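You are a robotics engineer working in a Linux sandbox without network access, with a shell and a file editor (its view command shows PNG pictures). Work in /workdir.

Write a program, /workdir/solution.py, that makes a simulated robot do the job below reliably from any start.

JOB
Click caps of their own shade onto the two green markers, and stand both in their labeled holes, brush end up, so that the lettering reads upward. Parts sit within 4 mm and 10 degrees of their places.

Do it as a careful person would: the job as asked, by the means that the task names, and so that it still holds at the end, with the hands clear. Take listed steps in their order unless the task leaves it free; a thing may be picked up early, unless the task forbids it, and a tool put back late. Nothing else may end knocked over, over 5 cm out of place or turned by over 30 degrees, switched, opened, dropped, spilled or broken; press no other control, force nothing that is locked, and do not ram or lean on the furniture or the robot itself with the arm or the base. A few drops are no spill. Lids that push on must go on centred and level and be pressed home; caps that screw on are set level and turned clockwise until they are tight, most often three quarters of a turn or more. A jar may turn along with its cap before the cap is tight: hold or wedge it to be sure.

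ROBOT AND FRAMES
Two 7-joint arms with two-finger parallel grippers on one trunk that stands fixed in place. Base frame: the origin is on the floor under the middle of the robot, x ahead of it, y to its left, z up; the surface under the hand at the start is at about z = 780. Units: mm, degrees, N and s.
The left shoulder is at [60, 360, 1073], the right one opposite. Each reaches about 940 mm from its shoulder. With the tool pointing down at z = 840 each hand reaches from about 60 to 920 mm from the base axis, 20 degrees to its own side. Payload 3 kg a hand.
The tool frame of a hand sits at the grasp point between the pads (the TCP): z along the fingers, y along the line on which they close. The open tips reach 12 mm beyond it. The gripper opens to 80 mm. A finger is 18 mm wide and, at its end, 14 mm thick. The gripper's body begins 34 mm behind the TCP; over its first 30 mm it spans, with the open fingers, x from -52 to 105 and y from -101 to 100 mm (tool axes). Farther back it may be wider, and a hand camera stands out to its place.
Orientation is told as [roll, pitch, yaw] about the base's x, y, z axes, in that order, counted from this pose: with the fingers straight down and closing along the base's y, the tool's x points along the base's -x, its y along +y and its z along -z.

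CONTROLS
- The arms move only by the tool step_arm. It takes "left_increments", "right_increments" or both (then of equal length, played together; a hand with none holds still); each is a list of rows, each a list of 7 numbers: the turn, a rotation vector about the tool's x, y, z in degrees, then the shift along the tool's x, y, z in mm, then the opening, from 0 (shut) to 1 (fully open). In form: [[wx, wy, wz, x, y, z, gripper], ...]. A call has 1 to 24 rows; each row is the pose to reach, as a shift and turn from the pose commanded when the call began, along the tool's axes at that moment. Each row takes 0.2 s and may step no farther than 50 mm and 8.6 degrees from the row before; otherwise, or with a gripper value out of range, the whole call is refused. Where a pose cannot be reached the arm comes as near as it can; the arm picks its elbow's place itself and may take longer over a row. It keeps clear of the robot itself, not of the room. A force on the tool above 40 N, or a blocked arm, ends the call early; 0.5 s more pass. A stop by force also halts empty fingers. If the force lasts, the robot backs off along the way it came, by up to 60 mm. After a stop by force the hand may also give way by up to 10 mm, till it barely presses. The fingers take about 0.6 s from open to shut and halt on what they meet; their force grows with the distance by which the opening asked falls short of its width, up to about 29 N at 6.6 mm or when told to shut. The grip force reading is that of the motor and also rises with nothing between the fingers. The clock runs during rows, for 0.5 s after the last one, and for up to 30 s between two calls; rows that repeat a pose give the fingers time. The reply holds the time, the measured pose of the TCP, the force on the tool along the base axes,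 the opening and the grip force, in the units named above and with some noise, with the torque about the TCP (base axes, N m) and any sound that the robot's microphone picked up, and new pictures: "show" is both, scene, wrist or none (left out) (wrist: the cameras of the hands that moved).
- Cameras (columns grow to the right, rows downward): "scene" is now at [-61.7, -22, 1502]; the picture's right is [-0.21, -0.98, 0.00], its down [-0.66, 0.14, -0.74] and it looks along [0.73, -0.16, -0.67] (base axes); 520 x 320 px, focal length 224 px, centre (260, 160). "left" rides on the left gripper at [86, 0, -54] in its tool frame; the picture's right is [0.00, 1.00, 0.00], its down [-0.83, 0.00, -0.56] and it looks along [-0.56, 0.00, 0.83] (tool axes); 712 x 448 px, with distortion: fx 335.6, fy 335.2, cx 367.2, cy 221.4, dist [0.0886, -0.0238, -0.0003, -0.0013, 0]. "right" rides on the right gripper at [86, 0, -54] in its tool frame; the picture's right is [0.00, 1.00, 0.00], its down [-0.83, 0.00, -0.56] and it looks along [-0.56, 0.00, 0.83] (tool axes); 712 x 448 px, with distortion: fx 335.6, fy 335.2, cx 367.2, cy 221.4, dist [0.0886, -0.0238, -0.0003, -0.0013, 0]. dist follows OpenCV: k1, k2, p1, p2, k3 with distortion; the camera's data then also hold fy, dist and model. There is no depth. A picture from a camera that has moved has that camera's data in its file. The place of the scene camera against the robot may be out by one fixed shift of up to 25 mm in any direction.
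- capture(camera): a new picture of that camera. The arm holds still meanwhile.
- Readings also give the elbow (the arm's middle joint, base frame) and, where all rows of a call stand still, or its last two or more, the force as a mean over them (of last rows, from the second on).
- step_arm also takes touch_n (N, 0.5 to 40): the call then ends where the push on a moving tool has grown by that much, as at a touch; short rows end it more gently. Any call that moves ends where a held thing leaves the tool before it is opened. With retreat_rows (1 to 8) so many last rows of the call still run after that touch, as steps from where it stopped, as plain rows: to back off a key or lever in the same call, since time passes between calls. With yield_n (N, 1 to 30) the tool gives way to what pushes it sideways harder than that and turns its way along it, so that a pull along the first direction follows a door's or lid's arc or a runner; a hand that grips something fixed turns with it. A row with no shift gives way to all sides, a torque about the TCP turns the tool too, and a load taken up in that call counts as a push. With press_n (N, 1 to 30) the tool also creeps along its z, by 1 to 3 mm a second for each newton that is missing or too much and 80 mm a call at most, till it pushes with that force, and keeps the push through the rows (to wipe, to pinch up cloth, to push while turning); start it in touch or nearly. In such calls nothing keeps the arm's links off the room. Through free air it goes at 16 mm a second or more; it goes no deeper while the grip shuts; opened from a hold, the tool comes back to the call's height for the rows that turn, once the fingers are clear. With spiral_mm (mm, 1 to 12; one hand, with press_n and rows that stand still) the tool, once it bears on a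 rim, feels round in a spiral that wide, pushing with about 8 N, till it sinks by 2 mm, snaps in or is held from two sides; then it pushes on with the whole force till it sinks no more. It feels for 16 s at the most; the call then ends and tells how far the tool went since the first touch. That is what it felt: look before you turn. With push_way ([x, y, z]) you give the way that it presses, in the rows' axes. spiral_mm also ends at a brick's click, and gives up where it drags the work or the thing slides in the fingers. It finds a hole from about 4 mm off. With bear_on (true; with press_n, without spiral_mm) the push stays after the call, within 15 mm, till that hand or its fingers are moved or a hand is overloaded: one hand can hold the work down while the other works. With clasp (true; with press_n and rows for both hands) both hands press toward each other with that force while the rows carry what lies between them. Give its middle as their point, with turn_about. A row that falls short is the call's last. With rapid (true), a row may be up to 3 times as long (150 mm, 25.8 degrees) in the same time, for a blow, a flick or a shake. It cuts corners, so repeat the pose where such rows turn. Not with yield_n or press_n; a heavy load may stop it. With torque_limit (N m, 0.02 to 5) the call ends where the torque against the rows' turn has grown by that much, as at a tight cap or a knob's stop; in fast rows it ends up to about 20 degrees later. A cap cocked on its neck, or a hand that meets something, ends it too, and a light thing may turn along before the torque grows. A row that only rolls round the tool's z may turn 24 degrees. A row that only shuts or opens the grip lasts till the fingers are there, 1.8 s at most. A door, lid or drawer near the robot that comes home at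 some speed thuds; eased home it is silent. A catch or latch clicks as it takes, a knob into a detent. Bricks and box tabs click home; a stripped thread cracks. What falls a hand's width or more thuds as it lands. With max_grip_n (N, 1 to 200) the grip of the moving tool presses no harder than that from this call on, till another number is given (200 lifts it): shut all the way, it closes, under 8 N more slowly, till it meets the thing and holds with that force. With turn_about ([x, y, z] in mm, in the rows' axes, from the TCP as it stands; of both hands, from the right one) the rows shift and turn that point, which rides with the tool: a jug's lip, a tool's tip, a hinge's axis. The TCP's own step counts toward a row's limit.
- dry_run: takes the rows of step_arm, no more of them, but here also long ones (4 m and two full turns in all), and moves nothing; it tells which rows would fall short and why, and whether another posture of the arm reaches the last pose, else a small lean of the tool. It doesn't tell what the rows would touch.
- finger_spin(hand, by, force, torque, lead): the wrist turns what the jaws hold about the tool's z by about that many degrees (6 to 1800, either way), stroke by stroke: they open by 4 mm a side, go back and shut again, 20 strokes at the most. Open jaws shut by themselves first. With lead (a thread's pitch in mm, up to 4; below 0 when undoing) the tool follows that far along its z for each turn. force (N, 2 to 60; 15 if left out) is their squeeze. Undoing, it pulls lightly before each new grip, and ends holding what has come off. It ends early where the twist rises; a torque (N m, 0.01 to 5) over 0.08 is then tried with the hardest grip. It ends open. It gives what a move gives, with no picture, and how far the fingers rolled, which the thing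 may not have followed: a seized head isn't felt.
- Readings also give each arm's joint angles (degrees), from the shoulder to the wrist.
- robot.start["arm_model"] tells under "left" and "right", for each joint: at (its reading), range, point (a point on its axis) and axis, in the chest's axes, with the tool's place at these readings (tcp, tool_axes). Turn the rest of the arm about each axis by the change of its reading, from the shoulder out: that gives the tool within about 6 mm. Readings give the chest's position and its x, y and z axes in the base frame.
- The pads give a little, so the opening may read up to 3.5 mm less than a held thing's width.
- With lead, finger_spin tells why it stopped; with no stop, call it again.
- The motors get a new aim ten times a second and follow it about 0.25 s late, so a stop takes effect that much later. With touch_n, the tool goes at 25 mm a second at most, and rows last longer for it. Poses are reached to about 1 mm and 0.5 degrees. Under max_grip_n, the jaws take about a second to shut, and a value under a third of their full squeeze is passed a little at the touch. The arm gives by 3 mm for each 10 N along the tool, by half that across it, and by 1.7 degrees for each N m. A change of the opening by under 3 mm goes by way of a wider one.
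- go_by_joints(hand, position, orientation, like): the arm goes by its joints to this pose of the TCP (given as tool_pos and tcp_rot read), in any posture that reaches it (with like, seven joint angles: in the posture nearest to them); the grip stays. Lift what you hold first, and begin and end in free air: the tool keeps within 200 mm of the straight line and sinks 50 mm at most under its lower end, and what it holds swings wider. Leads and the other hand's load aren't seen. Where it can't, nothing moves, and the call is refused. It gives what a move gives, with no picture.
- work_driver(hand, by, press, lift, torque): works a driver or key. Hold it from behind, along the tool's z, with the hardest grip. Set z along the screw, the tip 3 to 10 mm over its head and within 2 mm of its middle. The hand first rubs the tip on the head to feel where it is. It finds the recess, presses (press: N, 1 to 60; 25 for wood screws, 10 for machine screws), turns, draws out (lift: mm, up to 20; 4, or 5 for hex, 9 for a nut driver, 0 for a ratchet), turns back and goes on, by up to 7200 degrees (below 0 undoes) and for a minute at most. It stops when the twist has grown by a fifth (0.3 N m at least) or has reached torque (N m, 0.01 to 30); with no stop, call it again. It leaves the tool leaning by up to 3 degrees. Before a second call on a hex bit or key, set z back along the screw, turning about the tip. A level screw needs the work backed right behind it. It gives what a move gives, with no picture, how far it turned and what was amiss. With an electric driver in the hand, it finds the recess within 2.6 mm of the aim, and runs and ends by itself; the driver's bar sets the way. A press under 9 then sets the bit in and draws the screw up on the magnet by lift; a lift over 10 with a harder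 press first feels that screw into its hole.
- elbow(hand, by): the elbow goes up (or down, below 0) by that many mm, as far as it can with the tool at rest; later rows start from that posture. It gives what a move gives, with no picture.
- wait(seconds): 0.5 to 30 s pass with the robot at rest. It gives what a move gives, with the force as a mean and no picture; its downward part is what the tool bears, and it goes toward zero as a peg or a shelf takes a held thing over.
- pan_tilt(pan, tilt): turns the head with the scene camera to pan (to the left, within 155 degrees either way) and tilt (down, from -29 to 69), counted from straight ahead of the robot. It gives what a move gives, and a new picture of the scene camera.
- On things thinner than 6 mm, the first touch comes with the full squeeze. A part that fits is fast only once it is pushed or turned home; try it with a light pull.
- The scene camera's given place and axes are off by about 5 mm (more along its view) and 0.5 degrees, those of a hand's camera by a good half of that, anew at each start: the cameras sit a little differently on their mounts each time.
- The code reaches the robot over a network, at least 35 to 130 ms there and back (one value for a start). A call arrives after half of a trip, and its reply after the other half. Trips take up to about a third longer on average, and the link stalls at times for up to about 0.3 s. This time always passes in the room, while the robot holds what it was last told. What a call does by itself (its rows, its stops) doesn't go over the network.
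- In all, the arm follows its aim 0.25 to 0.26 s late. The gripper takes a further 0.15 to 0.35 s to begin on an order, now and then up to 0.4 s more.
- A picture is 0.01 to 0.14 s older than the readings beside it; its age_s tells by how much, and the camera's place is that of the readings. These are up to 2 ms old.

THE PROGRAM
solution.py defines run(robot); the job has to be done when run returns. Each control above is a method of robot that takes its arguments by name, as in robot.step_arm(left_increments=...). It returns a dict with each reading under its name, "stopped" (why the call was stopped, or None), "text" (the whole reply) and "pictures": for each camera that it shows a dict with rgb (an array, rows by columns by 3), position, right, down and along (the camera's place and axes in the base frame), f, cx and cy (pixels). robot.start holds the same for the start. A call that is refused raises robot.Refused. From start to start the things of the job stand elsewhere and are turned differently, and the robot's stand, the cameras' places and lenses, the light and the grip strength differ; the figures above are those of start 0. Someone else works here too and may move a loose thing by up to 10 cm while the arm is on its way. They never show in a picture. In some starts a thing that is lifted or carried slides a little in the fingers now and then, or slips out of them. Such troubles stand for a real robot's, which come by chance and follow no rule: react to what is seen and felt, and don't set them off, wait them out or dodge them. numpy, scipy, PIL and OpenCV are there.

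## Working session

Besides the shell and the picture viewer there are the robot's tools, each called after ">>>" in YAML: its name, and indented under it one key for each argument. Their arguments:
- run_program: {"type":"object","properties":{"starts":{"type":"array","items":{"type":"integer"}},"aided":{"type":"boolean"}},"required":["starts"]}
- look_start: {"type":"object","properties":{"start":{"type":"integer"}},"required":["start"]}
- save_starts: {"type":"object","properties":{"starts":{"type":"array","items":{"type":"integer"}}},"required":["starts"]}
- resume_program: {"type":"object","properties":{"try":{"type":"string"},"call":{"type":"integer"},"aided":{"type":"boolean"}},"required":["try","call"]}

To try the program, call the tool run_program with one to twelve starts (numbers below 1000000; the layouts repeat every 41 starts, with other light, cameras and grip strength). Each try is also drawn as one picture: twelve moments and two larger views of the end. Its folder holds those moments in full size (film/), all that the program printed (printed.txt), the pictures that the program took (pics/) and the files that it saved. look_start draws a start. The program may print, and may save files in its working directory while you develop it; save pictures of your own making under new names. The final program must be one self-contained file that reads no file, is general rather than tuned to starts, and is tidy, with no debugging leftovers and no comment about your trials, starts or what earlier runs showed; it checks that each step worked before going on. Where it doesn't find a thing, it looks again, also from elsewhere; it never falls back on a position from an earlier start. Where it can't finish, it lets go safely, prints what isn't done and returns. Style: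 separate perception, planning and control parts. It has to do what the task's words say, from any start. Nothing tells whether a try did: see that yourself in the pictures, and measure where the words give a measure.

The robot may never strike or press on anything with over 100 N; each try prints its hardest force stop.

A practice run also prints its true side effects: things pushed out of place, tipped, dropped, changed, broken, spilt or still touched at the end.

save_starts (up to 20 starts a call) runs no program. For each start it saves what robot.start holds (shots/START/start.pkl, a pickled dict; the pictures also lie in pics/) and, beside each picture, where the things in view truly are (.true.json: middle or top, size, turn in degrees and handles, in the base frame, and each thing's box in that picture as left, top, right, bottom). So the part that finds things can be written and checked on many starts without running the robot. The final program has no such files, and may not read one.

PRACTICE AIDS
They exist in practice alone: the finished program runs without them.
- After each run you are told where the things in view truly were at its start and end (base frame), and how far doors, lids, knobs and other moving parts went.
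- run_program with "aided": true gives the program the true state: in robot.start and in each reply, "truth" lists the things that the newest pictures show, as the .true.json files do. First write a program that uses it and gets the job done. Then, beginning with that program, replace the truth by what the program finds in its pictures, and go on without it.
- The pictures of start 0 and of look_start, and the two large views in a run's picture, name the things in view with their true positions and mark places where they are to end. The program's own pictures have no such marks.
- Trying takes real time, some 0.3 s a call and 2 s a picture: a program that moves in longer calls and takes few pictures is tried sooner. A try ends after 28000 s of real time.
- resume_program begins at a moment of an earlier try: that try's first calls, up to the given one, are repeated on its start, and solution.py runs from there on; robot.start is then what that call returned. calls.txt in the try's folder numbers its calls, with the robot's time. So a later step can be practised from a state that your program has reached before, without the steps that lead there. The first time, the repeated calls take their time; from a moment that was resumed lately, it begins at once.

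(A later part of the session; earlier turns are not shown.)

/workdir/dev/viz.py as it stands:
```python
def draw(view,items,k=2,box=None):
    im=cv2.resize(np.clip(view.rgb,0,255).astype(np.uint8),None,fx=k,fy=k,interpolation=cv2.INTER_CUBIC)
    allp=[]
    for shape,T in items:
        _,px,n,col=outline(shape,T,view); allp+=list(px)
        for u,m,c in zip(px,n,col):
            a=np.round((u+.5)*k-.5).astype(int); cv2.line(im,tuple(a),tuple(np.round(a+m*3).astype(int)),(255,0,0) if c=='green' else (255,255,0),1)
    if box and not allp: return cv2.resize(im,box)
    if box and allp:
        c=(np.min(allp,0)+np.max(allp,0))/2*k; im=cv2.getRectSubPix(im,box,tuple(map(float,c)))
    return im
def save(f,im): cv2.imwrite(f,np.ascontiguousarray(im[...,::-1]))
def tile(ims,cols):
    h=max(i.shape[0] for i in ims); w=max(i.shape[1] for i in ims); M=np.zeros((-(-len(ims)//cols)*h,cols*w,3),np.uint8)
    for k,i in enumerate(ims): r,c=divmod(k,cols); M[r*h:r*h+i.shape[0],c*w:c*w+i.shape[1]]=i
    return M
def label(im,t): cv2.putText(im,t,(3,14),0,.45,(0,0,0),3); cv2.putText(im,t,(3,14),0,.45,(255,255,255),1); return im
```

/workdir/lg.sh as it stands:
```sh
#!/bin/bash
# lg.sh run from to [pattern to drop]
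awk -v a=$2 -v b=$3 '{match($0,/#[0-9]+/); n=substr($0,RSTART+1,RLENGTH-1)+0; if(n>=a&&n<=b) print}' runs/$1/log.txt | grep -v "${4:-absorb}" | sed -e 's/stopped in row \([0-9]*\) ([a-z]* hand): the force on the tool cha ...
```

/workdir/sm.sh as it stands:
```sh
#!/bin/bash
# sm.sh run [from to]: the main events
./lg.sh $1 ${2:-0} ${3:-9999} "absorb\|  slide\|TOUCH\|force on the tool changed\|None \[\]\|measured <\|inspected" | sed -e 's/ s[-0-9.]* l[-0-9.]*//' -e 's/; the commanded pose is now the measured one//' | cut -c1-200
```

```bash
cd /workdir; cat src/d2_job.py
```

```text
# ---------------------------------------------------------------- control: the job

MAX_STEPS = 200
SURVEY = [(620, 150), (620, -200), (800, 100), (780, -200), (450, 100), (450, -200),
          (640, 380), (640, -420), (700, 0), (540, 0), (820, 300), (350, 300), (350, -400)]
SURVEY_LOOKS = [(15, 0), (20, 180), (28, 90), (28, -90), (5, 0), (32, 0)]  # slant and azimuth, one for each round
HANDOVER = 18.0  # what it costs to pass a marker from hand to hand by way of the table
FIRMEST_PUSH = 15.0
LATCHED = 2.5  # a cap that bears this pull has clicked home
SURE = 0.5  # evidence enough for which way round a part lies


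class Job:
    """Takes one step at a time, each chosen from the state of the table and the hands."""

    def __init__(self, robot):
        self.world = World()
        self.body = Body(robot, self.world)
        self.plan = Planner(robot.start, self.body, self.world)
        self.shades = list(SHADES)  # of the markers that can still be worked on

    # ---- the course of the job

    def run(self):
        for view in [self.body.calibrate(hand) for hand in HANDS]:
            self.world.absorb(view)
        for _ in range(MAX_STEPS):
            if not set(self.undone()) & set(self.shades):
                break
            self.attempt(self.survey if self.world.missing(self.shades) else self.step)
        self.finish()

    def attempt(self, action, *arguments):
        """Whatever cuts an action short, a refused call too, the job goes on from what is then known."""
        try:
            action(*arguments)
        except Exception as setback:
            print("Setback:", setback)

    def undone(self):
        return [shade for shade in SHADES if not any(marker.stood for marker in self.world.of("marker", shade))]

    @property
    def stander(self):
        return "left" if self.world.front[1] > 0 else "right"

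    def holder(self, part):
        return next((hand for hand in HANDS if self.body.load[hand] is part), None)

    def step(self):
        markers = [marker for marker in self.world.of("marker") if not marker.stood and marker.shade in self.shades]
        marker = min(markers, key=lambda m: (not m.open_ends, m.grip is None, len(m.open_ends), self.nearness(m)))
        for hand, load in self.body.load.items():
            needed = load is marker or load and load.kind == "cap" and marker.open_ends and load.shade == marker.shade
            if load and not needed:
                return self.lay_down(hand)
        if marker.open_ends:
            return self.work_on_caps(marker)
        hand = self.holder(marker)
        if hand is None:
            self.inspect_stand(self.stander)
            return self.pick(self.stander, marker, "stand")
        plan = hand == self.stander and self.plan.standing(hand)
        return self.stand_up(plan) if plan else self.lay_down(hand)

    def nearness(self, marker):
        """The hole far from the standing hand is filled first, so that it needn't reach past a marker."""
        return SIDE[self.stander] * self.world.hole(marker.shade)[1, 3]

    def work_on_caps(self, marker):
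        """Gets the marker into one hand and a cap of its shade into the other, then joins them."""
        holder = self.holder(marker)
        if holder and self.body.load[OTHER[holder]]:
            return self.click(holder)
        caps = self.world.of("cap", marker.shade)
        caps = [cap for cap in caps if cap.grip is not None] or caps
        handy = not holder and np.linalg.norm(marker.position - self.world.front - [0, -130, 0]) < 150
        direct = {hand: self.ease(hand, marker) for hand in HANDS}
        detour = np.inf if handy else HANDOVER
        options = []
        for hand, capper in OTHER.items():
            cap = max(caps, key=lambda cap: SIDE[capper] * cap.position[1])
            options.append((min(direct[hand], detour) + self.ease(capper, cap), hand, cap))
        cost, hand, cap = min(options)
        if direct[hand] > detour or not np.isfinite(min(direct.values())):
            return self.bring_near(marker)
        if not np.isfinite(cost):
            return self.bring_near(cap)
        # The hand away from the stand picks first, as there is more room to wait on its side.
        if holder or hand == self.stander and cap.grip is None:
            return self.pick(OTHER[hand], cap, "cap")
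        return self.pick(hand, marker, "cap")

    def ease(self, hand, part, purpose="cap"):
        """What it costs to have a part in a hand."""
        if self.holder(part):
            return 0 if self.holder(part) == hand else np.inf
        plan = self.plan.grasp(hand, part, purpose)
        return plan.cost if plan else np.inf

    def bring_near(self, part):
        """Moves a part to where both hands reach it; if it is hemmed in, moves a neighbour instead."""
        for thing in [part] + self.plan.neighbours(part):
            cost, hand = min((self.ease(hand, thing, "move"), hand) for hand in HANDS)
            if np.isfinite(cost):
                if self.body.load[hand] is not thing:
                    self.lay_down(hand)
                    self.pick(hand, thing, "move")
                return self.lay_down(hand)
        self.plan.shunned.clear()
        self.world.forget(part)
        raise Setback(f"the {part.shade} green {part.kind} is out of reach")

    def finish(self):
        """Lets go of whatever is still held, takes the hands away and tells what isn't done."""
        for hand in HANDS:
            for action in (self.lay_down, self.lay_down, self.rest):
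                self.attempt(action, hand)
        for shade in self.undone():
            print(f"Not done: the {shade} green marker does not stand capped in its hole.")

    # ---- getting about

    def travel(self, plan):
        """Takes a hand up, and over to the first pose of a plan."""
        hand, arm = plan.hand, self.plan.arms[plan.hand]
        if max(gap(self.body.tool(hand), plan.path[0])) < 5:
            return
        self.body.move(hand, self.plan.raised(hand, self.body.aim[hand]))
        for refusals in range(4):
            route = self.plan.route(hand, plan.joints, 2 * refusals)
            if route is None:
                break
            if all(self.body.swing(hand, T, joints) for T, joints in zip(arm.forward(route)[0], route)):
                return
        raise Setback(f"the {hand} arm finds no way")

    def rest(self, hand):
        self.travel(self.plan.rest(hand))

    def look_at(self, hand, target, distance, slant, azimuth, **options):
        """A view of a target, or None if the hand can't get there. The other hand makes way."""
        self.rest(OTHER[hand])
        plan = self.plan.viewpoint(hand, target, distance, slant, azimuth, **options)
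        if plan:
            self.travel(plan)
            self.body.move(hand, plan.path[1])
            return self.body.look(hand)

    # ---- looking

    def survey(self):
        """Looks over the table, first where things went missing, till all that is needed is found.

        A marker whose parts aren't seen from any side is given up.
        """
        world = self.world
        for (slant, azimuth), spot in itertools.product(SURVEY_LOOKS, [hint[:2] for hint in world.hints[:-3:-1]] + SURVEY):
            rolls = range(0, 360, 30) if azimuth else (150, 180, 210)
            for hand in sorted(HANDS, key=lambda h: 250 * bool(self.body.load[h]) - SIDE[h] * spot[1]):
                view = self.look_at(hand, (*spot, TABLE_Z), 270, slant, azimuth, rolls=rolls)
                if view:
                    world.absorb(view)
                    break
            if not world.missing(self.shades):
                return world.hints.clear()
        print("Not found:", ", ".join(world.missing(self.shades)))
        self.shades = [shade for shade in self.shades if not world.missing([shade])]

    def inspect(self, hand, part):
        """Looks closely at a resting part, from two sides at least, till its pose and its way round are sure."""
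        distance, views = 150 if part.kind == "cap" else 180, []
        for slant, turned in ((18, 0), (25, 180), (42, 0), (35, 90), (35, -90), (18, 0), (50, 180)):
            was, outward = part.pose, part.position - self.plan.arms[hand].points[0]
            faces = [(was @ turn(x=roll))[:3, 1] for roll in range(0, 360, 90)]
            face = max(faces, key=lambda normal: normal[:2] @ unit(outward[:2]) - 2 * abs(normal[2]))
            view = self.look_at(hand, part.position, distance, 33 if part.upright else slant, heading(face) + turned)
            if view is None:
                continue
            views.append(view.behind(self.world.of("stand")))
            seen, placed = part in self.world.absorb(view), False
            if part not in self.world.parts:
                raise Setback(f"the {part.kind} is no longer where it was")
            if len(views) > 1:
                T, score = fit_askew(part, (part.pose, was), views[-2:])
                placed = score > GOOD_FIT[part.kind] and T[2, 3] > TABLE_Z + 3
                if placed:
                    part.revise(T)
            if seen or placed:
                part.lean += (read_grooves if part.kind == "cap" else read_lettering)(part, view)
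                if part.lean < 0:
                    part.flip()
            if placed and part.lean > SURE:
                return
        self.world.forget(part)
        raise Setback(f"can't make out the {part.kind}")

    def inspect_stand(self, hand):
        """Measures the stand from straight above."""
        stand = self.world.stand
        for slant, azimuth in ((10, 0), (25, 60), (25, -60)):
            view = self.look_at(hand, stand.position, 230, slant, azimuth)
            if view:
                self.world.absorb(view)
                if stand is not self.world.stand:
                    raise Setback("the stand has moved")
                view = view.behind(part for part in self.world.parts if part.stood)
                if shows_top(stand, view):
                    return fit_resting(stand, view, (4, 2, 1, 0.8))
        raise Setback("can't see the stand from above")

    # ---- picking up and laying down

    def pick(self, hand, part, purpose):
        """Picks up a resting part, unless a close look shows that it isn't what was expected."""
        body, expected = self.body, (part.shade, len(part.capped))
        self.inspect(hand, part)
        if (part.shade, len(part.capped)) != expected:
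            raise Setback(f"from near, the {part.kind} looks different")
        plan = self.plan.grasp(hand, part, purpose)
        if plan is None:
            if purpose == "stand":
                return self.bring_near(part)
            raise Setback(f"the {hand} hand can't reach the {part.kind}")
        width, opening = plan.choice
        self.travel(plan)
        body.opening[hand] = opening
        body.move(hand, plan.path[1])
        was = part.pose
        fit_resting(part, body.look(hand), (5, 3, 2, 1, 0.8))
        if part.score < 0.2 or gap(was, part.pose)[0] > 8:
            part.pose, part.sharpness = was, 0.0
            raise Setback(f"the {part.kind} has moved")
        T = part.pose @ inverse(was) @ plan.path[2]
        body.move(hand, shift(z=28) @ T, 12)
        self.lower(hand, T, 0)
        body.open(hand, 0)
        if not width - 3 < body.width(hand) < width + 2:
            self.plan.shunned.append((T, opening))
            body.open(hand, opening)
            raise Setback(f"the fingers missed the {part.kind}")
        part.grip, body.load[hand] = squared(inverse(body.tool(hand)) @ part.pose), part
        body.move(hand, plan.path[1])

    def lower(self, hand, T, beyond):
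        """Lowers a hand toward a pose, and up to some mm beyond, till it touches; then eases off.

        Returns how far above the pose it touched, or None.
        """
        body = self.body
        if body.slide(hand, shift(z=6) @ T, 2.5, touch_n=3) or body.slide(hand, shift(z=-beyond) @ T, 0.8, touch_n=3):
            height = body.tool(hand)[2, 3] - T[2, 3]
            body.slide(hand, shift(z=1.2) @ body.aim[hand])
            return height

    def lay_down(self, hand):
        """Lays a hand's load, if it has one, on bare table before the stand."""
        body, part = self.body, self.body.load[hand]
        if part is None:
            return
        middle = self.world.front + [0, -90, 0]
        view = self.look_at(hand, middle + [0, 110 * SIDE[hand], 0], 300, 15, 0, rolls=(150, 180, 210))
        plan = view and self.plan.laying(hand, clutter_map(view, middle), self.stander)
        if not plan:
            raise Setback("no bare place in reach")
        self.travel(plan)
        T = plan.path[1]
        body.move(hand, shift(z=30) @ T)
        if self.lower(hand, T, 8) is None:
            raise Setback("the table was not felt where it should be")
        body.release(hand)
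        part.pose, part.sharpness = plan.choice.pose, 0.0
        body.move(hand, shift(z=HOVER) @ T)

    # ---- clicking a cap on

    def click(self, holder):
        body, capper = self.body, OTHER[holder]
        marker, cap = body.load[holder], body.load[capper]
        end = min(marker.open_ends, key=lambda end: end in cap.misfits)
        plans = abs(cap.grip[1, 0]) < 0.7 and cap.misses < 3 and self.plan.meeting(holder, end)
        if not plans:
            held_as_usual, cap.misses, cap.lean = abs(cap.grip[0, 0]) > 0.7, 0, 0.0
            self.lay_down(capper)
            if held_as_usual:
                self.lay_down(holder)
            raise Setback("the cap needs a new grip")
        still, moving = plans
        self.gather(still, moving)
        seated, showings = moving.choice
        self.measure_loads(holder, moving.path[0], showings)
        home = marker.pose @ seated @ inverse(cap.grip)
        axis = (home @ cap.grip)[:3, 0]
        body.move(capper, shift(*-READY * axis) @ home, 12)
        self.push(capper, home, axis)
        hold = self.pull(capper, axis)
        if hold < LATCHED:
            cap.misses += 1
            if hold < -LATCHED:
                cap.misfits.add(end)
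            body.move(capper, shift(*-WITHDRAWN * axis) @ home, 4)
            body.move(capper, moving.path[0])
            raise Setback("the cap does not stay on this end")
        self.world.parts.remove(cap)
        marker.capped.add(end)
        body.release(capper)
        body.move(capper, body.aim[capper] @ shift(z=-70))
        self.rest(capper)

    def gather(self, still, moving):
        """Brings both hands to where they meet; the holding hand goes first unless the other is in its way."""
        blocked = self.plan.is_in_the_way(still)
        if blocked and not self.plan.is_in_the_way(moving):
            self.travel(moving)
            blocked = self.plan.route(still.hand, still.joints) is None
        if blocked:
            self.rest(moving.hand)
        for plan in (still, moving):
            self.travel(plan)
            self.body.move(plan.hand, plan.path[0])

    def measure_loads(self, holder, hub, showings):
        """Finds how the marker and the cap sit in the fingers, each from two sides."""
        body, capper = self.body, OTHER[holder]
        views = {hand: [] for hand in HANDS}
        for camera, T in showings:
            body.move(capper, body.aim[holder] @ T)
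            view = body.capture(camera)
            for hand in HANDS:
                views[hand].append(view.behind([body.load[OTHER[hand]]]).relative_to(body.tool(hand)))
            body.move(capper, hub)
        for hand, part in body.load.items():
            grip, score = fit_held(part, views[hand])
            if score > 0.25:
                part.grip, part.pose = grip, body.tool(hand) @ grip

    def push(self, hand, home, axis):
        """Feels a cap onto the marker, giving way to the sides, till it clicks or goes no farther."""
        body, aside = self.body, np.zeros(3)
        if body.slide(hand, shift(*(BARREL_HALF - NECK_END) * axis) @ home, 2, touch_n=4):
            return
        for depth in np.arange(BARREL_HALF - NECK_END + 3, 12, 1.5):
            body.slide(hand, shift(*(depth * axis + aside)) @ home)
            force = body.mutual_force(hand)
            if "snap" in body.state["text"] or -force @ axis > FIRMEST_PUSH:
                return
            across = force - force @ axis * axis
            aside += 0.2 * across * (np.linalg.norm(across) > 1)

    def pull(self, hand, axis):
        """Tries a cap with a light pull; returns the force that holds it on, below 0 if it is pushed off."""
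        body = self.body
        hold = body.mutual_force(hand) @ axis
        for _ in range(7):
            body.slide(hand, shift(*min(hold / 3, -1) * axis) @ body.aim[hand])
            hold = body.mutual_force(hand) @ axis
            if hold >= LATCHED:
                body.slide(hand, shift(*axis) @ body.aim[hand])
                break
        return hold

    # ---- standing a marker in its hole

    def stand_up(self, plan):
        body, hand = self.body, plan.hand
        watcher, marker = OTHER[hand], body.load[hand]
        self.rest(watcher)
        self.travel(plan)
        if body.slide(hand, plan.path[1], 5, touch_n=3):
            body.move(hand, plan.path[0])
            self.lay_down(hand)
            raise Setback("the marker has slid in the fingers")
        watching = self.plan.watching(watcher)
        if watching is None:
            raise Setback("no place to watch from")
        self.travel(watching)
        body.move(watcher, watching.path[1])
        view = body.capture(watcher).behind(part for part in self.world.parts if part.stood)
        if not self.world.is_in_place(self.world.stand, view.behind([marker]), 6):
            self.world.forget(self.world.stand)
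            raise Setback("the stand has moved")
        grip, score = fit_held(marker, [v.relative_to(body.tool(hand)) for v in (view, body.capture(hand))])
        if score > 0.25:
            marker.grip = grip
        if not self.feel_for_hole(hand, plan.choice @ inverse(marker.grip)):
            body.move(hand, shift(z=plan.path[1][2, 3] - body.aim[hand][2, 3]) @ body.aim[hand])
            self.inspect_stand(watcher)
            raise Setback("the marker did not go down its hole")
        marker.stood = True
        body.release(hand)
        body.move(hand, body.aim[hand] @ shift(z=-55))
        if fit_resting(copy.copy(marker), body.look(watcher)).score < 0.2:
            self.world.forget(marker)
            raise Setback("the marker does not stand in its hole")
        self.rest(watcher)
        self.rest(hand)

    def feel_for_hole(self, hand, T):
        """Lowers a marker to the floor of its hole, trying close by if it meets the rim; returns whether it got there."""
        for x, y in ((0, 0), (1.5, 1.5), (-1.5, -1.5), (1.5, -1.5), (-1.5, 1.5)):
            above = shift(x, y, HOLE_DEPTH + 12) @ T
            self.body.move(hand, above, 4)
            height = self.lower(hand, shift(x, y) @ T, 20)
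            if height is None or height < HOLE_DEPTH / 2:
                return height is not None and abs(height) < 6
            self.body.move(hand, above)
        return False


def squared(grip):
    """A part's pose in the tool frame once the closing pads have centred it and turned it flat."""
    k = np.argmax(np.abs(grip[1, :3]))
    askew = np.cross(grip[:3, k] * np.sign(grip[1, k]), [0, 1, 0]) + 1e-9
    flat = turn(*unit(askew) * np.degrees(np.arcsin(np.linalg.norm(askew)))) @ grip
    return pose(grip[:3, 3] * [1, 0, 1], flat[:3, :3])


def run(robot):
    Job(robot).run()
```

```bash
cd /workdir; ls runs/026_start14 | head -30; ./sm.sh 026_start14 0 120; head -50 runs/026_start14/hops.txt
```

```text
calls.txt
film
film.png
hops.txt
log.txt
pics
printed.txt
solution.py
v000_left_calibrate.pkl
v000_right_calibrate.pkl
v003_left_survey.pkl
v006_right_survey.pkl
v009_right_inspect.pkl
v015_right_inspect.pkl
v019_right_pick.pkl
v038_left_inspect.pkl
v043_left_inspect.pkl
v047_left_pick.pkl
v069_right_measure_loads.pkl
v072_right_measure_loads.pkl
v086_right_survey.pkl
v093_left_survey.pkl
v100_right_survey.pkl
v102_right_survey.pkl
v104_right_survey.pkl
v106_right_survey.pkl
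v108_right_survey.pkl
v113_left_survey.pkl
v118_right_survey.pkl
v120_right_survey.pkl
[21s #6] pick right <dark cap [589.3 198. 797.5] h2 up-1.00 c[]> cap
[64s #24] picked <dark cap [588.6 199. 872.8] h75 up-1.00 c[] grip[-0.4 -0. 9.8] a89.9 b-0.0> 13.7
[64s #24] pick left <dark marker [702. 189.5 787.5] h145 c[1]> cap
[115s #52] picked <dark marker [704.1 191.5 861.7] h-35 up-0.01 c[-1] grip[17.7 -0. 6.6] a179.7 b-0.0> 12.8
[115s #52] click left
[148s #75] !! SETBACK in measure_loads something slipped out of the right hand
right False 8.5 50.0 400 [ 459.7 -420.   999.8]
left False 2.9 30.0 292 [618.1 153.  972.7]
left False 6.8 47.3 311 [ 460.8  419.6 1000.1]
right False 2.8 44.6 274 [ 621.8 -201.9  964.7]
right False 8.1 46.4 374 [594.  170.1 936.2]
right False 1.8 11.4 100 [ 592.9  171.5 1035.6]
right False 3.4 114.6 109 [571.9 160.5 929. ]
right False 3.4 114.6 18 [562.6 176.  932. ]
right False 2.2 44.1 36 [588.4 198.1 922.2]
right True 1.4 12.0 54 [609.8 149.2 942.9]
right True 1.0 12.0 60 [628.3  92.3 947.3]
right True 1.2 11.4 64 [641.1  29.3 949. ]
right True 1.0 11.4 68 [648.2 -38.5 951.3]
right True 1.8 12.2 70 [ 647.4 -108.4  953.6]
right True 1.0 11.2 72 [ 636.9 -180.1  953.9]
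right True 1.0 11.8 72 [ 617.3 -249.2  955.3]
right True 1.1 11.8 71 [ 587.5 -313.5  953.6]
right True 1.0 11.7 69 [ 550.4 -371.4  951.1]
right True 1.0 11.9 67 [ 504.9 -419.5  944.3]
left False 3.7 68.5 337 [709.4 204.3 923.5]
left False 3.2 83.2 7 [706.  197.5 922.3]
left False 2.7 84.5 10 [703.7 188.  922.4]
left False 3.1 87.4 16 [717.5 181.2 921.9]
left True 1.8 21.6 70 [653.6 159.4 934.1]
left True 1.2 21.6 63 [595.1 142.2 949.3]
left True 2.1 22.0 55 [543.2 133.8 964.3]
left True 1.6 36.9 75 [516.1  65.9 980.6]
left True 1.6 36.3 51 [ 501.1   21.7 1001.2]
left True 1.6 36.5 22 [ 496.9    5.8 1015.7]
right True 1.6 13.3 58 [ 532.4 -373.4  969.5]
right True 1.8 13.6 59 [ 552.4 -325.   996.2]
right True 1.1 13.2 62 [ 564.2 -271.5 1024.2]
right True 1.0 13.4 63 [ 567.8 -215.4 1052.2]
right True 1.1 13.5 65 [ 563.3 -158.6 1082.5]
right True 1.0 13.5 65 [ 550.4 -103.1 1113. ]
right True 1.1 13.2 65 [ 528.9  -50.  1143.6]
right True 1.0 13.6 66 [ 500.1   -0.1 1175.8]
left True 2.7 50.9 28 [ 505.1   -3.7 1040.7]
left True 1.9 50.6 60 [ 512.1   53.3 1023.1]
left True 1.0 11.2 71 [515.4 117.9 992.8]
left True 1.1 11.2 71 [517.4 185.4 970. ]
left True 1.1 11.6 67 [517.5 250.8 954. ]
left True 1.3 12.0 63 [515.5 313.7 945.9]
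left True 1.4 21.5 57 [511.5 370.1 943.3]
left True 1.0 12.2 50 [505.5 420.2 944.8]
right False 2.7 53.4 40 [ 450.4 -161.1  962.8]
right False 4.2 43.3 261 [ 460.2 -419.7 1000. ]
left True 1.7 8.5 59 [543.7 376.  953. ]
left True 1.7 8.4 57 [573.7 328.3 959.3]
left True 1.0 8.6 61 [597.  272.8 965.5]
```

```bash
cd /workdir; ./sm.sh 026_start17 0 160; head -50 runs/026_start17/hops.txt
```

```text
[30s #9] pick right <dark cap [660.7 102. 797.5] h2 up-1.00 c[]> cap
[78s #27] picked <dark cap [660.2 103. 873.4] h29 up-1.00 c[] grip[ 0.1 -0. 9.4] a89.9 b-0.0> 13.4
[78s #27] pick left <dark marker [773.9 92.9 787.5] h144 c[1]> cap
[92s #33] !! SETBACK in inspect something slipped out of the right hand
[186s #73] pick right <dark cap [ 673.8 -131.6 786.8] h-166 c[]> cap
[235s #93] !! SETBACK in inspect the cap is no longer where it was
right False 9.6 24.8 234 [ 509.9 -419.   999.4]
left False 2.9 50.9 265 [622.7 148.1 969.9]
left False 6.5 40.4 296 [ 509.   420.2 1000.4]
right False 2.6 35.6 246 [ 619.5 -200.7  973. ]
right False 4.7 35.6 246 [ 509.5 -419.6  999.8]
left False 3.7 52.0 380 [747.3 125.9 961.2]
left False 10.4 51.8 380 [ 509.5  420.  1000.2]
right False 3.7 59.9 521 [660.3  75.5 937. ]
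right False 3.8 109.6 25 [648.6  91.7 920.9]
right False 3.5 110.2 24 [662.1  81.  936.9]
right False 2.0 36.4 27 [661.1 103.4 922. ]
right True 1.5 13.2 56 [674.7  50.5 949.7]
right True 1.4 14.6 58 [684.3  -6.  957.3]
right True 1.3 14.3 60 [688.1 -65.2 962.2]
right False 3.5 80.5 26 [ 677.  -102.4  971.6]
right False 5.3 63.6 360 [ 509.  -420.1  999.8]
left False 3.3 39.9 293 [621.9 149.9 970.6]
left False 5.0 40.1 294 [509.3 419.4 999.9]
right False 2.4 35.8 246 [ 618.7 -201.5  973.1]
right False 6.2 35.8 245 [ 509.5 -419.4  999.9]
left False 3.4 51.9 381 [747.9 125.7 961.2]
left False 4.7 51.9 381 [508.7 419.9 999.8]
right False 4.0 73.7 327 [ 771.6 -226.1  971.4]
right False 5.0 73.9 328 [ 508.8 -420.4  999.6]
left False 2.4 36.1 328 [452.   98.4 969.8]
left False 3.9 36.5 327 [ 510.1  418.6 1000.6]
right False 1.9 23.2 229 [ 448.5 -201.4  973.4]
right False 3.9 25.1 229 [ 508.6 -420.6  999.8]
left False 3.2 36.1 142 [643.  378.6 969.9]
left False 4.6 36.5 144 [ 508.7  420.1 1000.3]
right False 2.4 36.4 133 [ 639.3 -421.7  973.1]
right False 3.8 36.3 133 [ 508.9 -420.4 1000.3]
left False 3.1 64.5 439 [697.2  24.5 968.1]
left False 4.2 25.7 157 [542.4  -0.9 969.9]
left False 4.9 29.9 379 [773.2 300.  963.7]
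left False 4.4 58.1 372 [401.6 299.  962.8]
left False 2.6 24.1 166 [ 509.1  420.4 1000.3]
right False 1.8 25.1 116 [ 399.2 -402.4  967.6]
right False 5.0 108.9 433 [708.9 -99.9 969.3]
right False 8.1 48.7 61 [ 669.2 -106.7  923.5]
right False 3.6 101.6 48 [ 630.1 -135.1  933.9]
right False 3.0 74.3 28 [ 654.5 -149.7  932.9]
right False 2.1 41.0 28 [ 672.4 -130.6  922.7]
right False 3.1 88.6 4 [ 672.7 -129.6  919. ]
right False 3.0 88.6 6 [ 676.  -133.2  923.1]
right False 1.9 34.4 51 [ 672.5 -133.5  973.8]
right False 5.6 55.2 331 [ 508.7 -420.  1000.2]
left False 3.1 40.3 294 [622.9 150.  970.5]
left False 5.5 40.3 295 [ 508.8  420.5 1000.3]
right False 2.3 35.5 246 [ 618.8 -201.7  973.3]
```

```bash
cd /workdir; ./lg.sh 026_start14 50 100 | head -60; cat runs/026_start14/printed.txt | head -20; sed -n 70,80p runs/026_start14/calls.txt | cut -c1-300
```

```text
[111s #50] step_arm left [718.3, 181.2, 793.4] F [0.3, -0.7, -0.6] w 31.6
[111s #50] slide left err [ 0.1 0.6 -0.2] [0.3 0. 0.1] other [ 505.5 -418.9 944.8] [ 0.2 0. -0.2]
[115s #52] picked <dark marker [704.1 191.5 861.7] h-35 up-0.01 c[-1] s0.94 l3.25 grip[17.7 -0. 6.6] a179.7 b-0.0> 12.8
[115s #52] click left
[148s #75] !! SETBACK in measure_loads something slipped out of the right hand
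Setback: something slipped out of the right hand
Not found: a dark green cap
Not done: the dark green marker does not stand capped in its hole.
70 140.4 s step_arm
71 142.4 s step_arm
72 142.4 s capture
73 144.4 s step_arm
74 146.8 s step_arm
75 148.3 s step_arm
76 149.5 s step_arm
77 152.2 s go_by_joints
78 154.1 s go_by_joints
79 155.1 s go_by_joints
80 156.2 s go_by_joints
```

View /workdir/runs/026_start14/film.png

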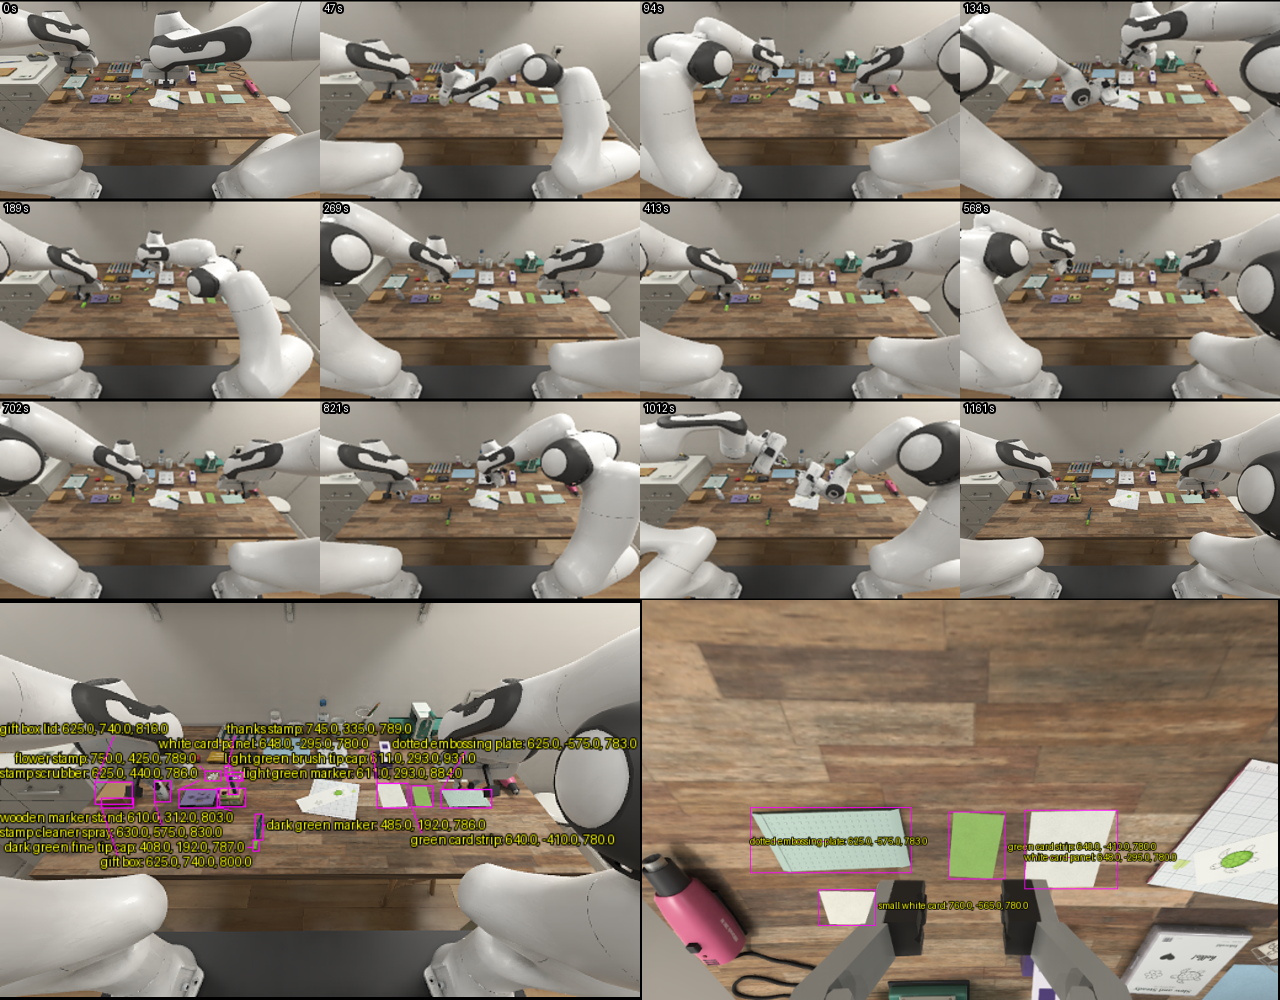

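```bash
cd /workdir; ./lg.sh 026_start17 28 135 "slide\|step_arm" | head -70; ls runs/026_start17 | sed -n 1,45p | tr '\n' ' '; cat raw.py dev/load.py dev/ed.py t_truth.py
```

```text
[92s #33] !! SETBACK in inspect something slipped out of the right hand
[95s #35] absorb v035_right_survey missing ['a dark green cap']
[104s #38] absorb v038_left_survey <dark marker [773.9 92.9 787.5] h144 c[1] s0.86 l0.00> <light cap [802.3 133.6 786.8] h133 c[] s0.96 l0.00> missing ['a dark green cap']
[111s #41] absorb v041_right_survey <light marker [ 634.6 -194.6 787.5] h48 c[] s0.88 l0.00> <light cap [798.5 12.4 786.8] h116 c[] s0.94 l0.00> missing ['a dark green cap']
[121s #44] absorb v044_left_survey <dark marker [774.7 93.9 787.5] h144 c[1] s0.83 l0.00> <light cap [803. 134.5 786.8] h131 c[] s0.99 l0.00> <light cap [799.6 12.7 786.8] h115 c[] s0.88 l0.00> missing ['a dark green cap']
[129s #47] absorb v047_right_survey <light cap [799.7 12.1 786.8] h115 c[] s0.87 l0.00> missing ['a dark green cap']
[137s #50] absorb v050_left_survey missing ['a dark green cap']
[142s #53] absorb v053_right_survey missing ['a dark green cap']
[150s #56] absorb v056_left_survey missing ['a dark green cap']
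[157s #59] absorb v059_right_survey missing ['a dark green cap']
[164s #62] absorb v062_left_survey <dark marker [774.2 93.1 787.5] h144 c[1] s0.79 l0.00> <light cap [803. 134.6 786.8] h132 c[] s0.95 l0.00> <light cap [800.1 12.6 786.8] h116 c[] s0.82 l0.00> missing ['a dark green cap']
[168s #64] absorb v064_left_survey missing ['a dark green cap']
[173s #66] absorb v066_left_survey <dark marker [774.2 93.1 787.5] h144 c[1] s0.79 l0.00> <light cap [802.7 134.4 786.8] h132 c[] s0.93 l0.00> missing ['a dark green cap']
[177s #68] absorb v068_left_survey missing ['a dark green cap']
[181s #71] absorb v071_right_survey missing ['a dark green cap']
[186s #73] absorb v073_right_survey <light marker [ 633.3 -193.3 787.5] h48 c[] s0.91 l0.00> <light cap [801.3 12.9 786.8] h115 c[] s0.81 l0.00> <dark cap [ 673.8 -131.6 786.8] h-166 c[] s0.61 l0.00> missing []
[186s #73] pick right <dark cap [ 673.8 -131.6 786.8] h-166 c[] s0.61 l0.00> cap
[196s #76] absorb v076_right_inspect <light cap [801. 12. 786.8] h116 c[] s0.87 l0.00> missing []
[205s #80] absorb v080_right_inspect <light marker [ 633.6 -194.7 787.5] h48 c[] s0.53 l0.00> missing []
[214s #84] absorb v084_right_inspect <dark marker [776.4 91.8 787.5] h143 c[1] s0.85 l0.00> <light cap [806.1 134.3 786.8] h128 c[] s0.95 l0.00> <light cap [802. 11.9 786.8] h116 c[] s0.95 l0.00> missing []
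[222s #88] absorb v088_right_inspect missing []
[235s #93] absorb v093_right_inspect missing ['a dark green cap']
[235s #93] !! SETBACK in inspect the cap is no longer where it was
[241s #96] absorb v096_right_survey <light marker [ 633.9 -194.2 787.5] h48 c[] s0.86 l0.00> <light cap [802. 11.9 786.8] h116 c[] s0.95 l0.00> missing ['a dark green cap']
[250s #99] absorb v099_left_survey <dark marker [776.4 91.8 787.5] h143 c[1] s0.85 l0.00> <light cap [802.8 134. 786.8] h132 c[] s0.98 l0.00> missing ['a dark green cap']
[257s #102] absorb v102_right_survey <light marker [ 634.7 -194.2 787.5] h48 c[] s0.88 l0.00> <light cap [802. 11.9 786.8] h116 c[] s0.95 l0.00> missing ['a dark green cap']
[265s #105] absorb v105_left_survey <dark marker [774.3 93.7 787.5] h144 c[1] s0.83 l0.00> <light cap [802.6 134.3 786.8] h132 c[] s0.99 l0.00> <light cap [802. 11.9 786.8] h116 c[] s0.95 l0.00> missing ['a dark green cap']
[273s #108] absorb v108_right_survey <light cap [802. 11.9 786.8] h116 c[] s0.95 l0.00> missing ['a dark green cap']
[281s #111] absorb v111_left_survey missing ['a dark green cap']
[287s #114] absorb v114_right_survey missing ['a dark green cap']
[294s #117] absorb v117_left_survey missing ['a dark green cap']
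[300s #120] absorb v120_right_survey missing ['a dark green cap']
[307s #123] absorb v123_left_survey <dark marker [774.2 93.3 787.5] h144 c[1] s0.81 l0.00> <light cap [803. 134.8 786.8] h132 c[] s0.96 l0.00> <light cap [802. 11.9 786.8] h116 c[] s0.95 l0.00> missing ['a dark green cap']
[311s #125] absorb v125_left_survey missing ['a dark green cap']
[314s #127] absorb v127_left_survey <dark marker [774.2 93.3 787.5] h144 c[1] s0.81 l0.00> <light cap [802.8 133.2 786.8] h132 c[] s0.91 l0.00> missing ['a dark green cap']
[319s #129] absorb v129_left_survey missing ['a dark green cap']
[323s #132] absorb v132_right_survey missing ['a dark green cap']
[328s #134] absorb v134_right_survey <light marker [ 633.3 -193.1 787.5] h48 c[] s0.91 l0.00> <light cap [801.8 13.3 786.8] h114 c[] s0.78 l0.00> missing ['a dark green cap']
calls.txt film film.png hops.txt log.txt pics printed.txt solution.py v000_left_calibrate.pkl v000_right_calibrate.pkl v003_left_survey.pkl v006_right_survey.pkl v009_left_survey.pkl v013_right_inspect.pkl v018_right_inspect.pkl v022_right_pick.pkl v035_right_survey.pkl v038_left_survey.pkl v041_right_survey.pkl v044_left_survey.pkl v047_right_survey.pkl v050_left_survey.pkl v053_right_survey.pkl v056_left_survey.pkl v059_right_survey.pkl v062_left_survey.pkl v064_left_survey.pkl v066_left_survey.pkl v068_left_survey.pkl v071_right_survey.pkl v073_right_survey.pkl v076_right_inspect.pkl v080_right_inspect.pkl v084_right_inspect.pkl v088_right_inspect.pkl v093_right_inspect.pkl v096_right_survey.pkl v099_left_survey.pkl v1003_left_survey.pkl v1007_right_survey.pkl v1011_left_survey.pkl v1016_right_survey.pkl v1020_left_survey.pkl v1023_right_survey.pkl v1026_left_survey.pkl exec(open('dev/load.py').read())
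# raw.py out cols k run:tag ...
ims=[]
for a in sys.argv[4:]:
    run,tag=a.split(':'); f=glob.glob(f'runs/{run}/v{tag}*.pkl')[0]; v,d=loadview(f); k=float(sys.argv[3])
    ims.append(label(cv2.resize(np.clip(v.rgb,0,255).astype(np.uint8),None,fx=k,fy=k,interpolation=cv2.INTER_AREA if k<1 else cv2.INTER_CUBIC),f[5:-4]))
save(sys.argv[1],tile(ims,int(sys.argv[2])))
import pickle,json,time,glob,sys
exec(''.join(open(f).read() for f in sorted(glob.glob('src/*.py'))+['dev/viz.py']))
np.set_printoptions(precision=1,suppress=True,linewidth=200)
cal=pickle.load(open('cal.pkl','rb'))
def truth(s):
    T={}
    for c in ['scene','left','right']:
        for t in json.load(open(f'shots/{s}/pics/000_{c}.true.json'))['things']: T[t['name']]=t
    return T
def startview(s,h):
    st=pickle.load(open(f'shots/{s}/start.pkl','rb'))
    T=tool_pose(st[h+'_tool_pos'],st[h+'_tcp_rot']); M,g=cal[s,h]
    v=View(st['pictures'][h],T@M,g); v.screens=[(hand_solid(80),T)]; return v
def true_parts(T):
    P=[]
    for n,t in T.items():
        sh=n.split()[0]
        if n.endswith('green marker'): P.append(Part('marker',shift(*t['centre'])@turn(z=t['yaw']+90)@shift(-15),{-1} if sh=='dark' else set(),shade=sh))
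        elif n.endswith('tip cap') and n!='dark green fine tip cap':
            P.append(Part('cap',shift(*t['centre'])@(turn(z=t['yaw']-90) if t['tilt']>45 else turn(z=t['yaw'])@turn(y=90)),shade=sh))
        elif n=='wooden marker stand': P.append(Part('stand',shift(*t['centre'])@shift(z=23)@turn(z=t['yaw']+180),shade='dark'))
    return P
def loadview(f):
    d=pickle.load(open(f,'rb')); pic=dict(d['pic'],rgb=cv2.imdecode(d['pic']['png'],1))
    v=View(pic,d['camera'],d['gain']); v.screens=[(hand_solid(round(d['widths'][h])),d['tools'][h]) for h in HANDS]
    d['P']=[]
    for p in d['parts']:
        q=dict(p); h=q.pop('holder'); q=Part(**{k:x for k,x in q.items() if k in Part.__dataclass_fields__}); q.holder=h; d['P'].append(q)
    return v,d
def sub(f,a,b):
    f='src/'+[x for x in __import__('os').listdir('src') if x.startswith(f)][0]
    s=open(f).read(); assert s.count(a)==1,(f,a,s.count(a)); open(f,'w').write(s.replace(a,b))
def cut(f,a,b,new):
    f='src/'+[x for x in __import__('os').listdir('src') if x.startswith(f)][0]
    s=open(f).read(); assert s.count(a)==1,(f,a,s.count(a)); i=s.index(a); j=s.index(b,i) if b else len(s); open(f,'w').write(s[:i]+new+s[j:])
import pickle,glob,sys,os
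run,a,b=sys.argv[1],int(sys.argv[2]),int(sys.argv[3]); key=sys.argv[4]
for f in sorted(glob.glob(f'runs/{run}/v*.pkl')):
    n=int(os.path.basename(f)[1:4])
    if a<=n<=b:
        t=pickle.load(open(f,'rb'))['truth']; t=t['things'] if isinstance(t,dict) else t
        print(os.path.basename(f)[1:-4],[(x['name'].replace('green ','').replace('tip ',''),[int(c) for c in x['centre']],x.get('tilt')) for x in t if key in x['name']])
```

```bash
cd /workdir; OMP_NUM_THREADS=1 python3 raw.py v/r.png 2 1 026_start17:041 026_start17:076 026_start17:080 026_start17:084 026_start17:088 026_start17:093; python3 t_truth.py 026_start17 41 100 "dark green brush"; du -sh runs; df -h /workdir | tail -1
```

```text
041_right_survey [('dark brush cap', [680, -132, 804], 22)]
044_left_survey [('dark brush cap', [680, -132, 804], 22)]
047_right_survey [('dark brush cap', [680, -132, 804], 22)]
050_left_survey [('dark brush cap', [680, -132, 804], 22)]
053_right_survey [('dark brush cap', [680, -132, 804], 22)]
056_left_survey [('dark brush cap', [680, -132, 804], 22)]
059_right_survey [('dark brush cap', [680, -132, 804], 22)]
062_left_survey [('dark brush cap', [680, -132, 804], 22)]
064_left_survey [('dark brush cap', [680, -132, 804], 22)]
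066_left_survey [('dark brush cap', [680, -132, 804], 22)]
068_left_survey [('dark brush cap', [680, -132, 804], 22)]
071_right_survey [('dark brush cap', [680, -132, 804], 22)]
073_right_survey [('dark brush cap', [680, -132, 804], 22)]
076_right_inspect [('dark brush cap', [680, -132, 804], 22)]
080_right_inspect [('dark brush cap', [680, -132, 804], 22)]
084_right_inspect [('dark brush cap', [680, -132, 804], 22)]
088_right_inspect [('dark brush cap', [680, -132, 804], 22)]
093_right_inspect [('dark brush cap', [680, -132, 804], 22)]
096_right_survey [('dark brush cap', [680, -132, 804], 22)]
099_left_survey [('dark brush cap', [680, -132, 804], 22)]
1003_left_survey [('dark brush cap', [680, -132, 804], 22)]
1007_right_survey [('dark brush cap', [680, -132, 804], 22)]
3.5G	runs
/dev/vda        252G  5.0G   77G   7% /
```

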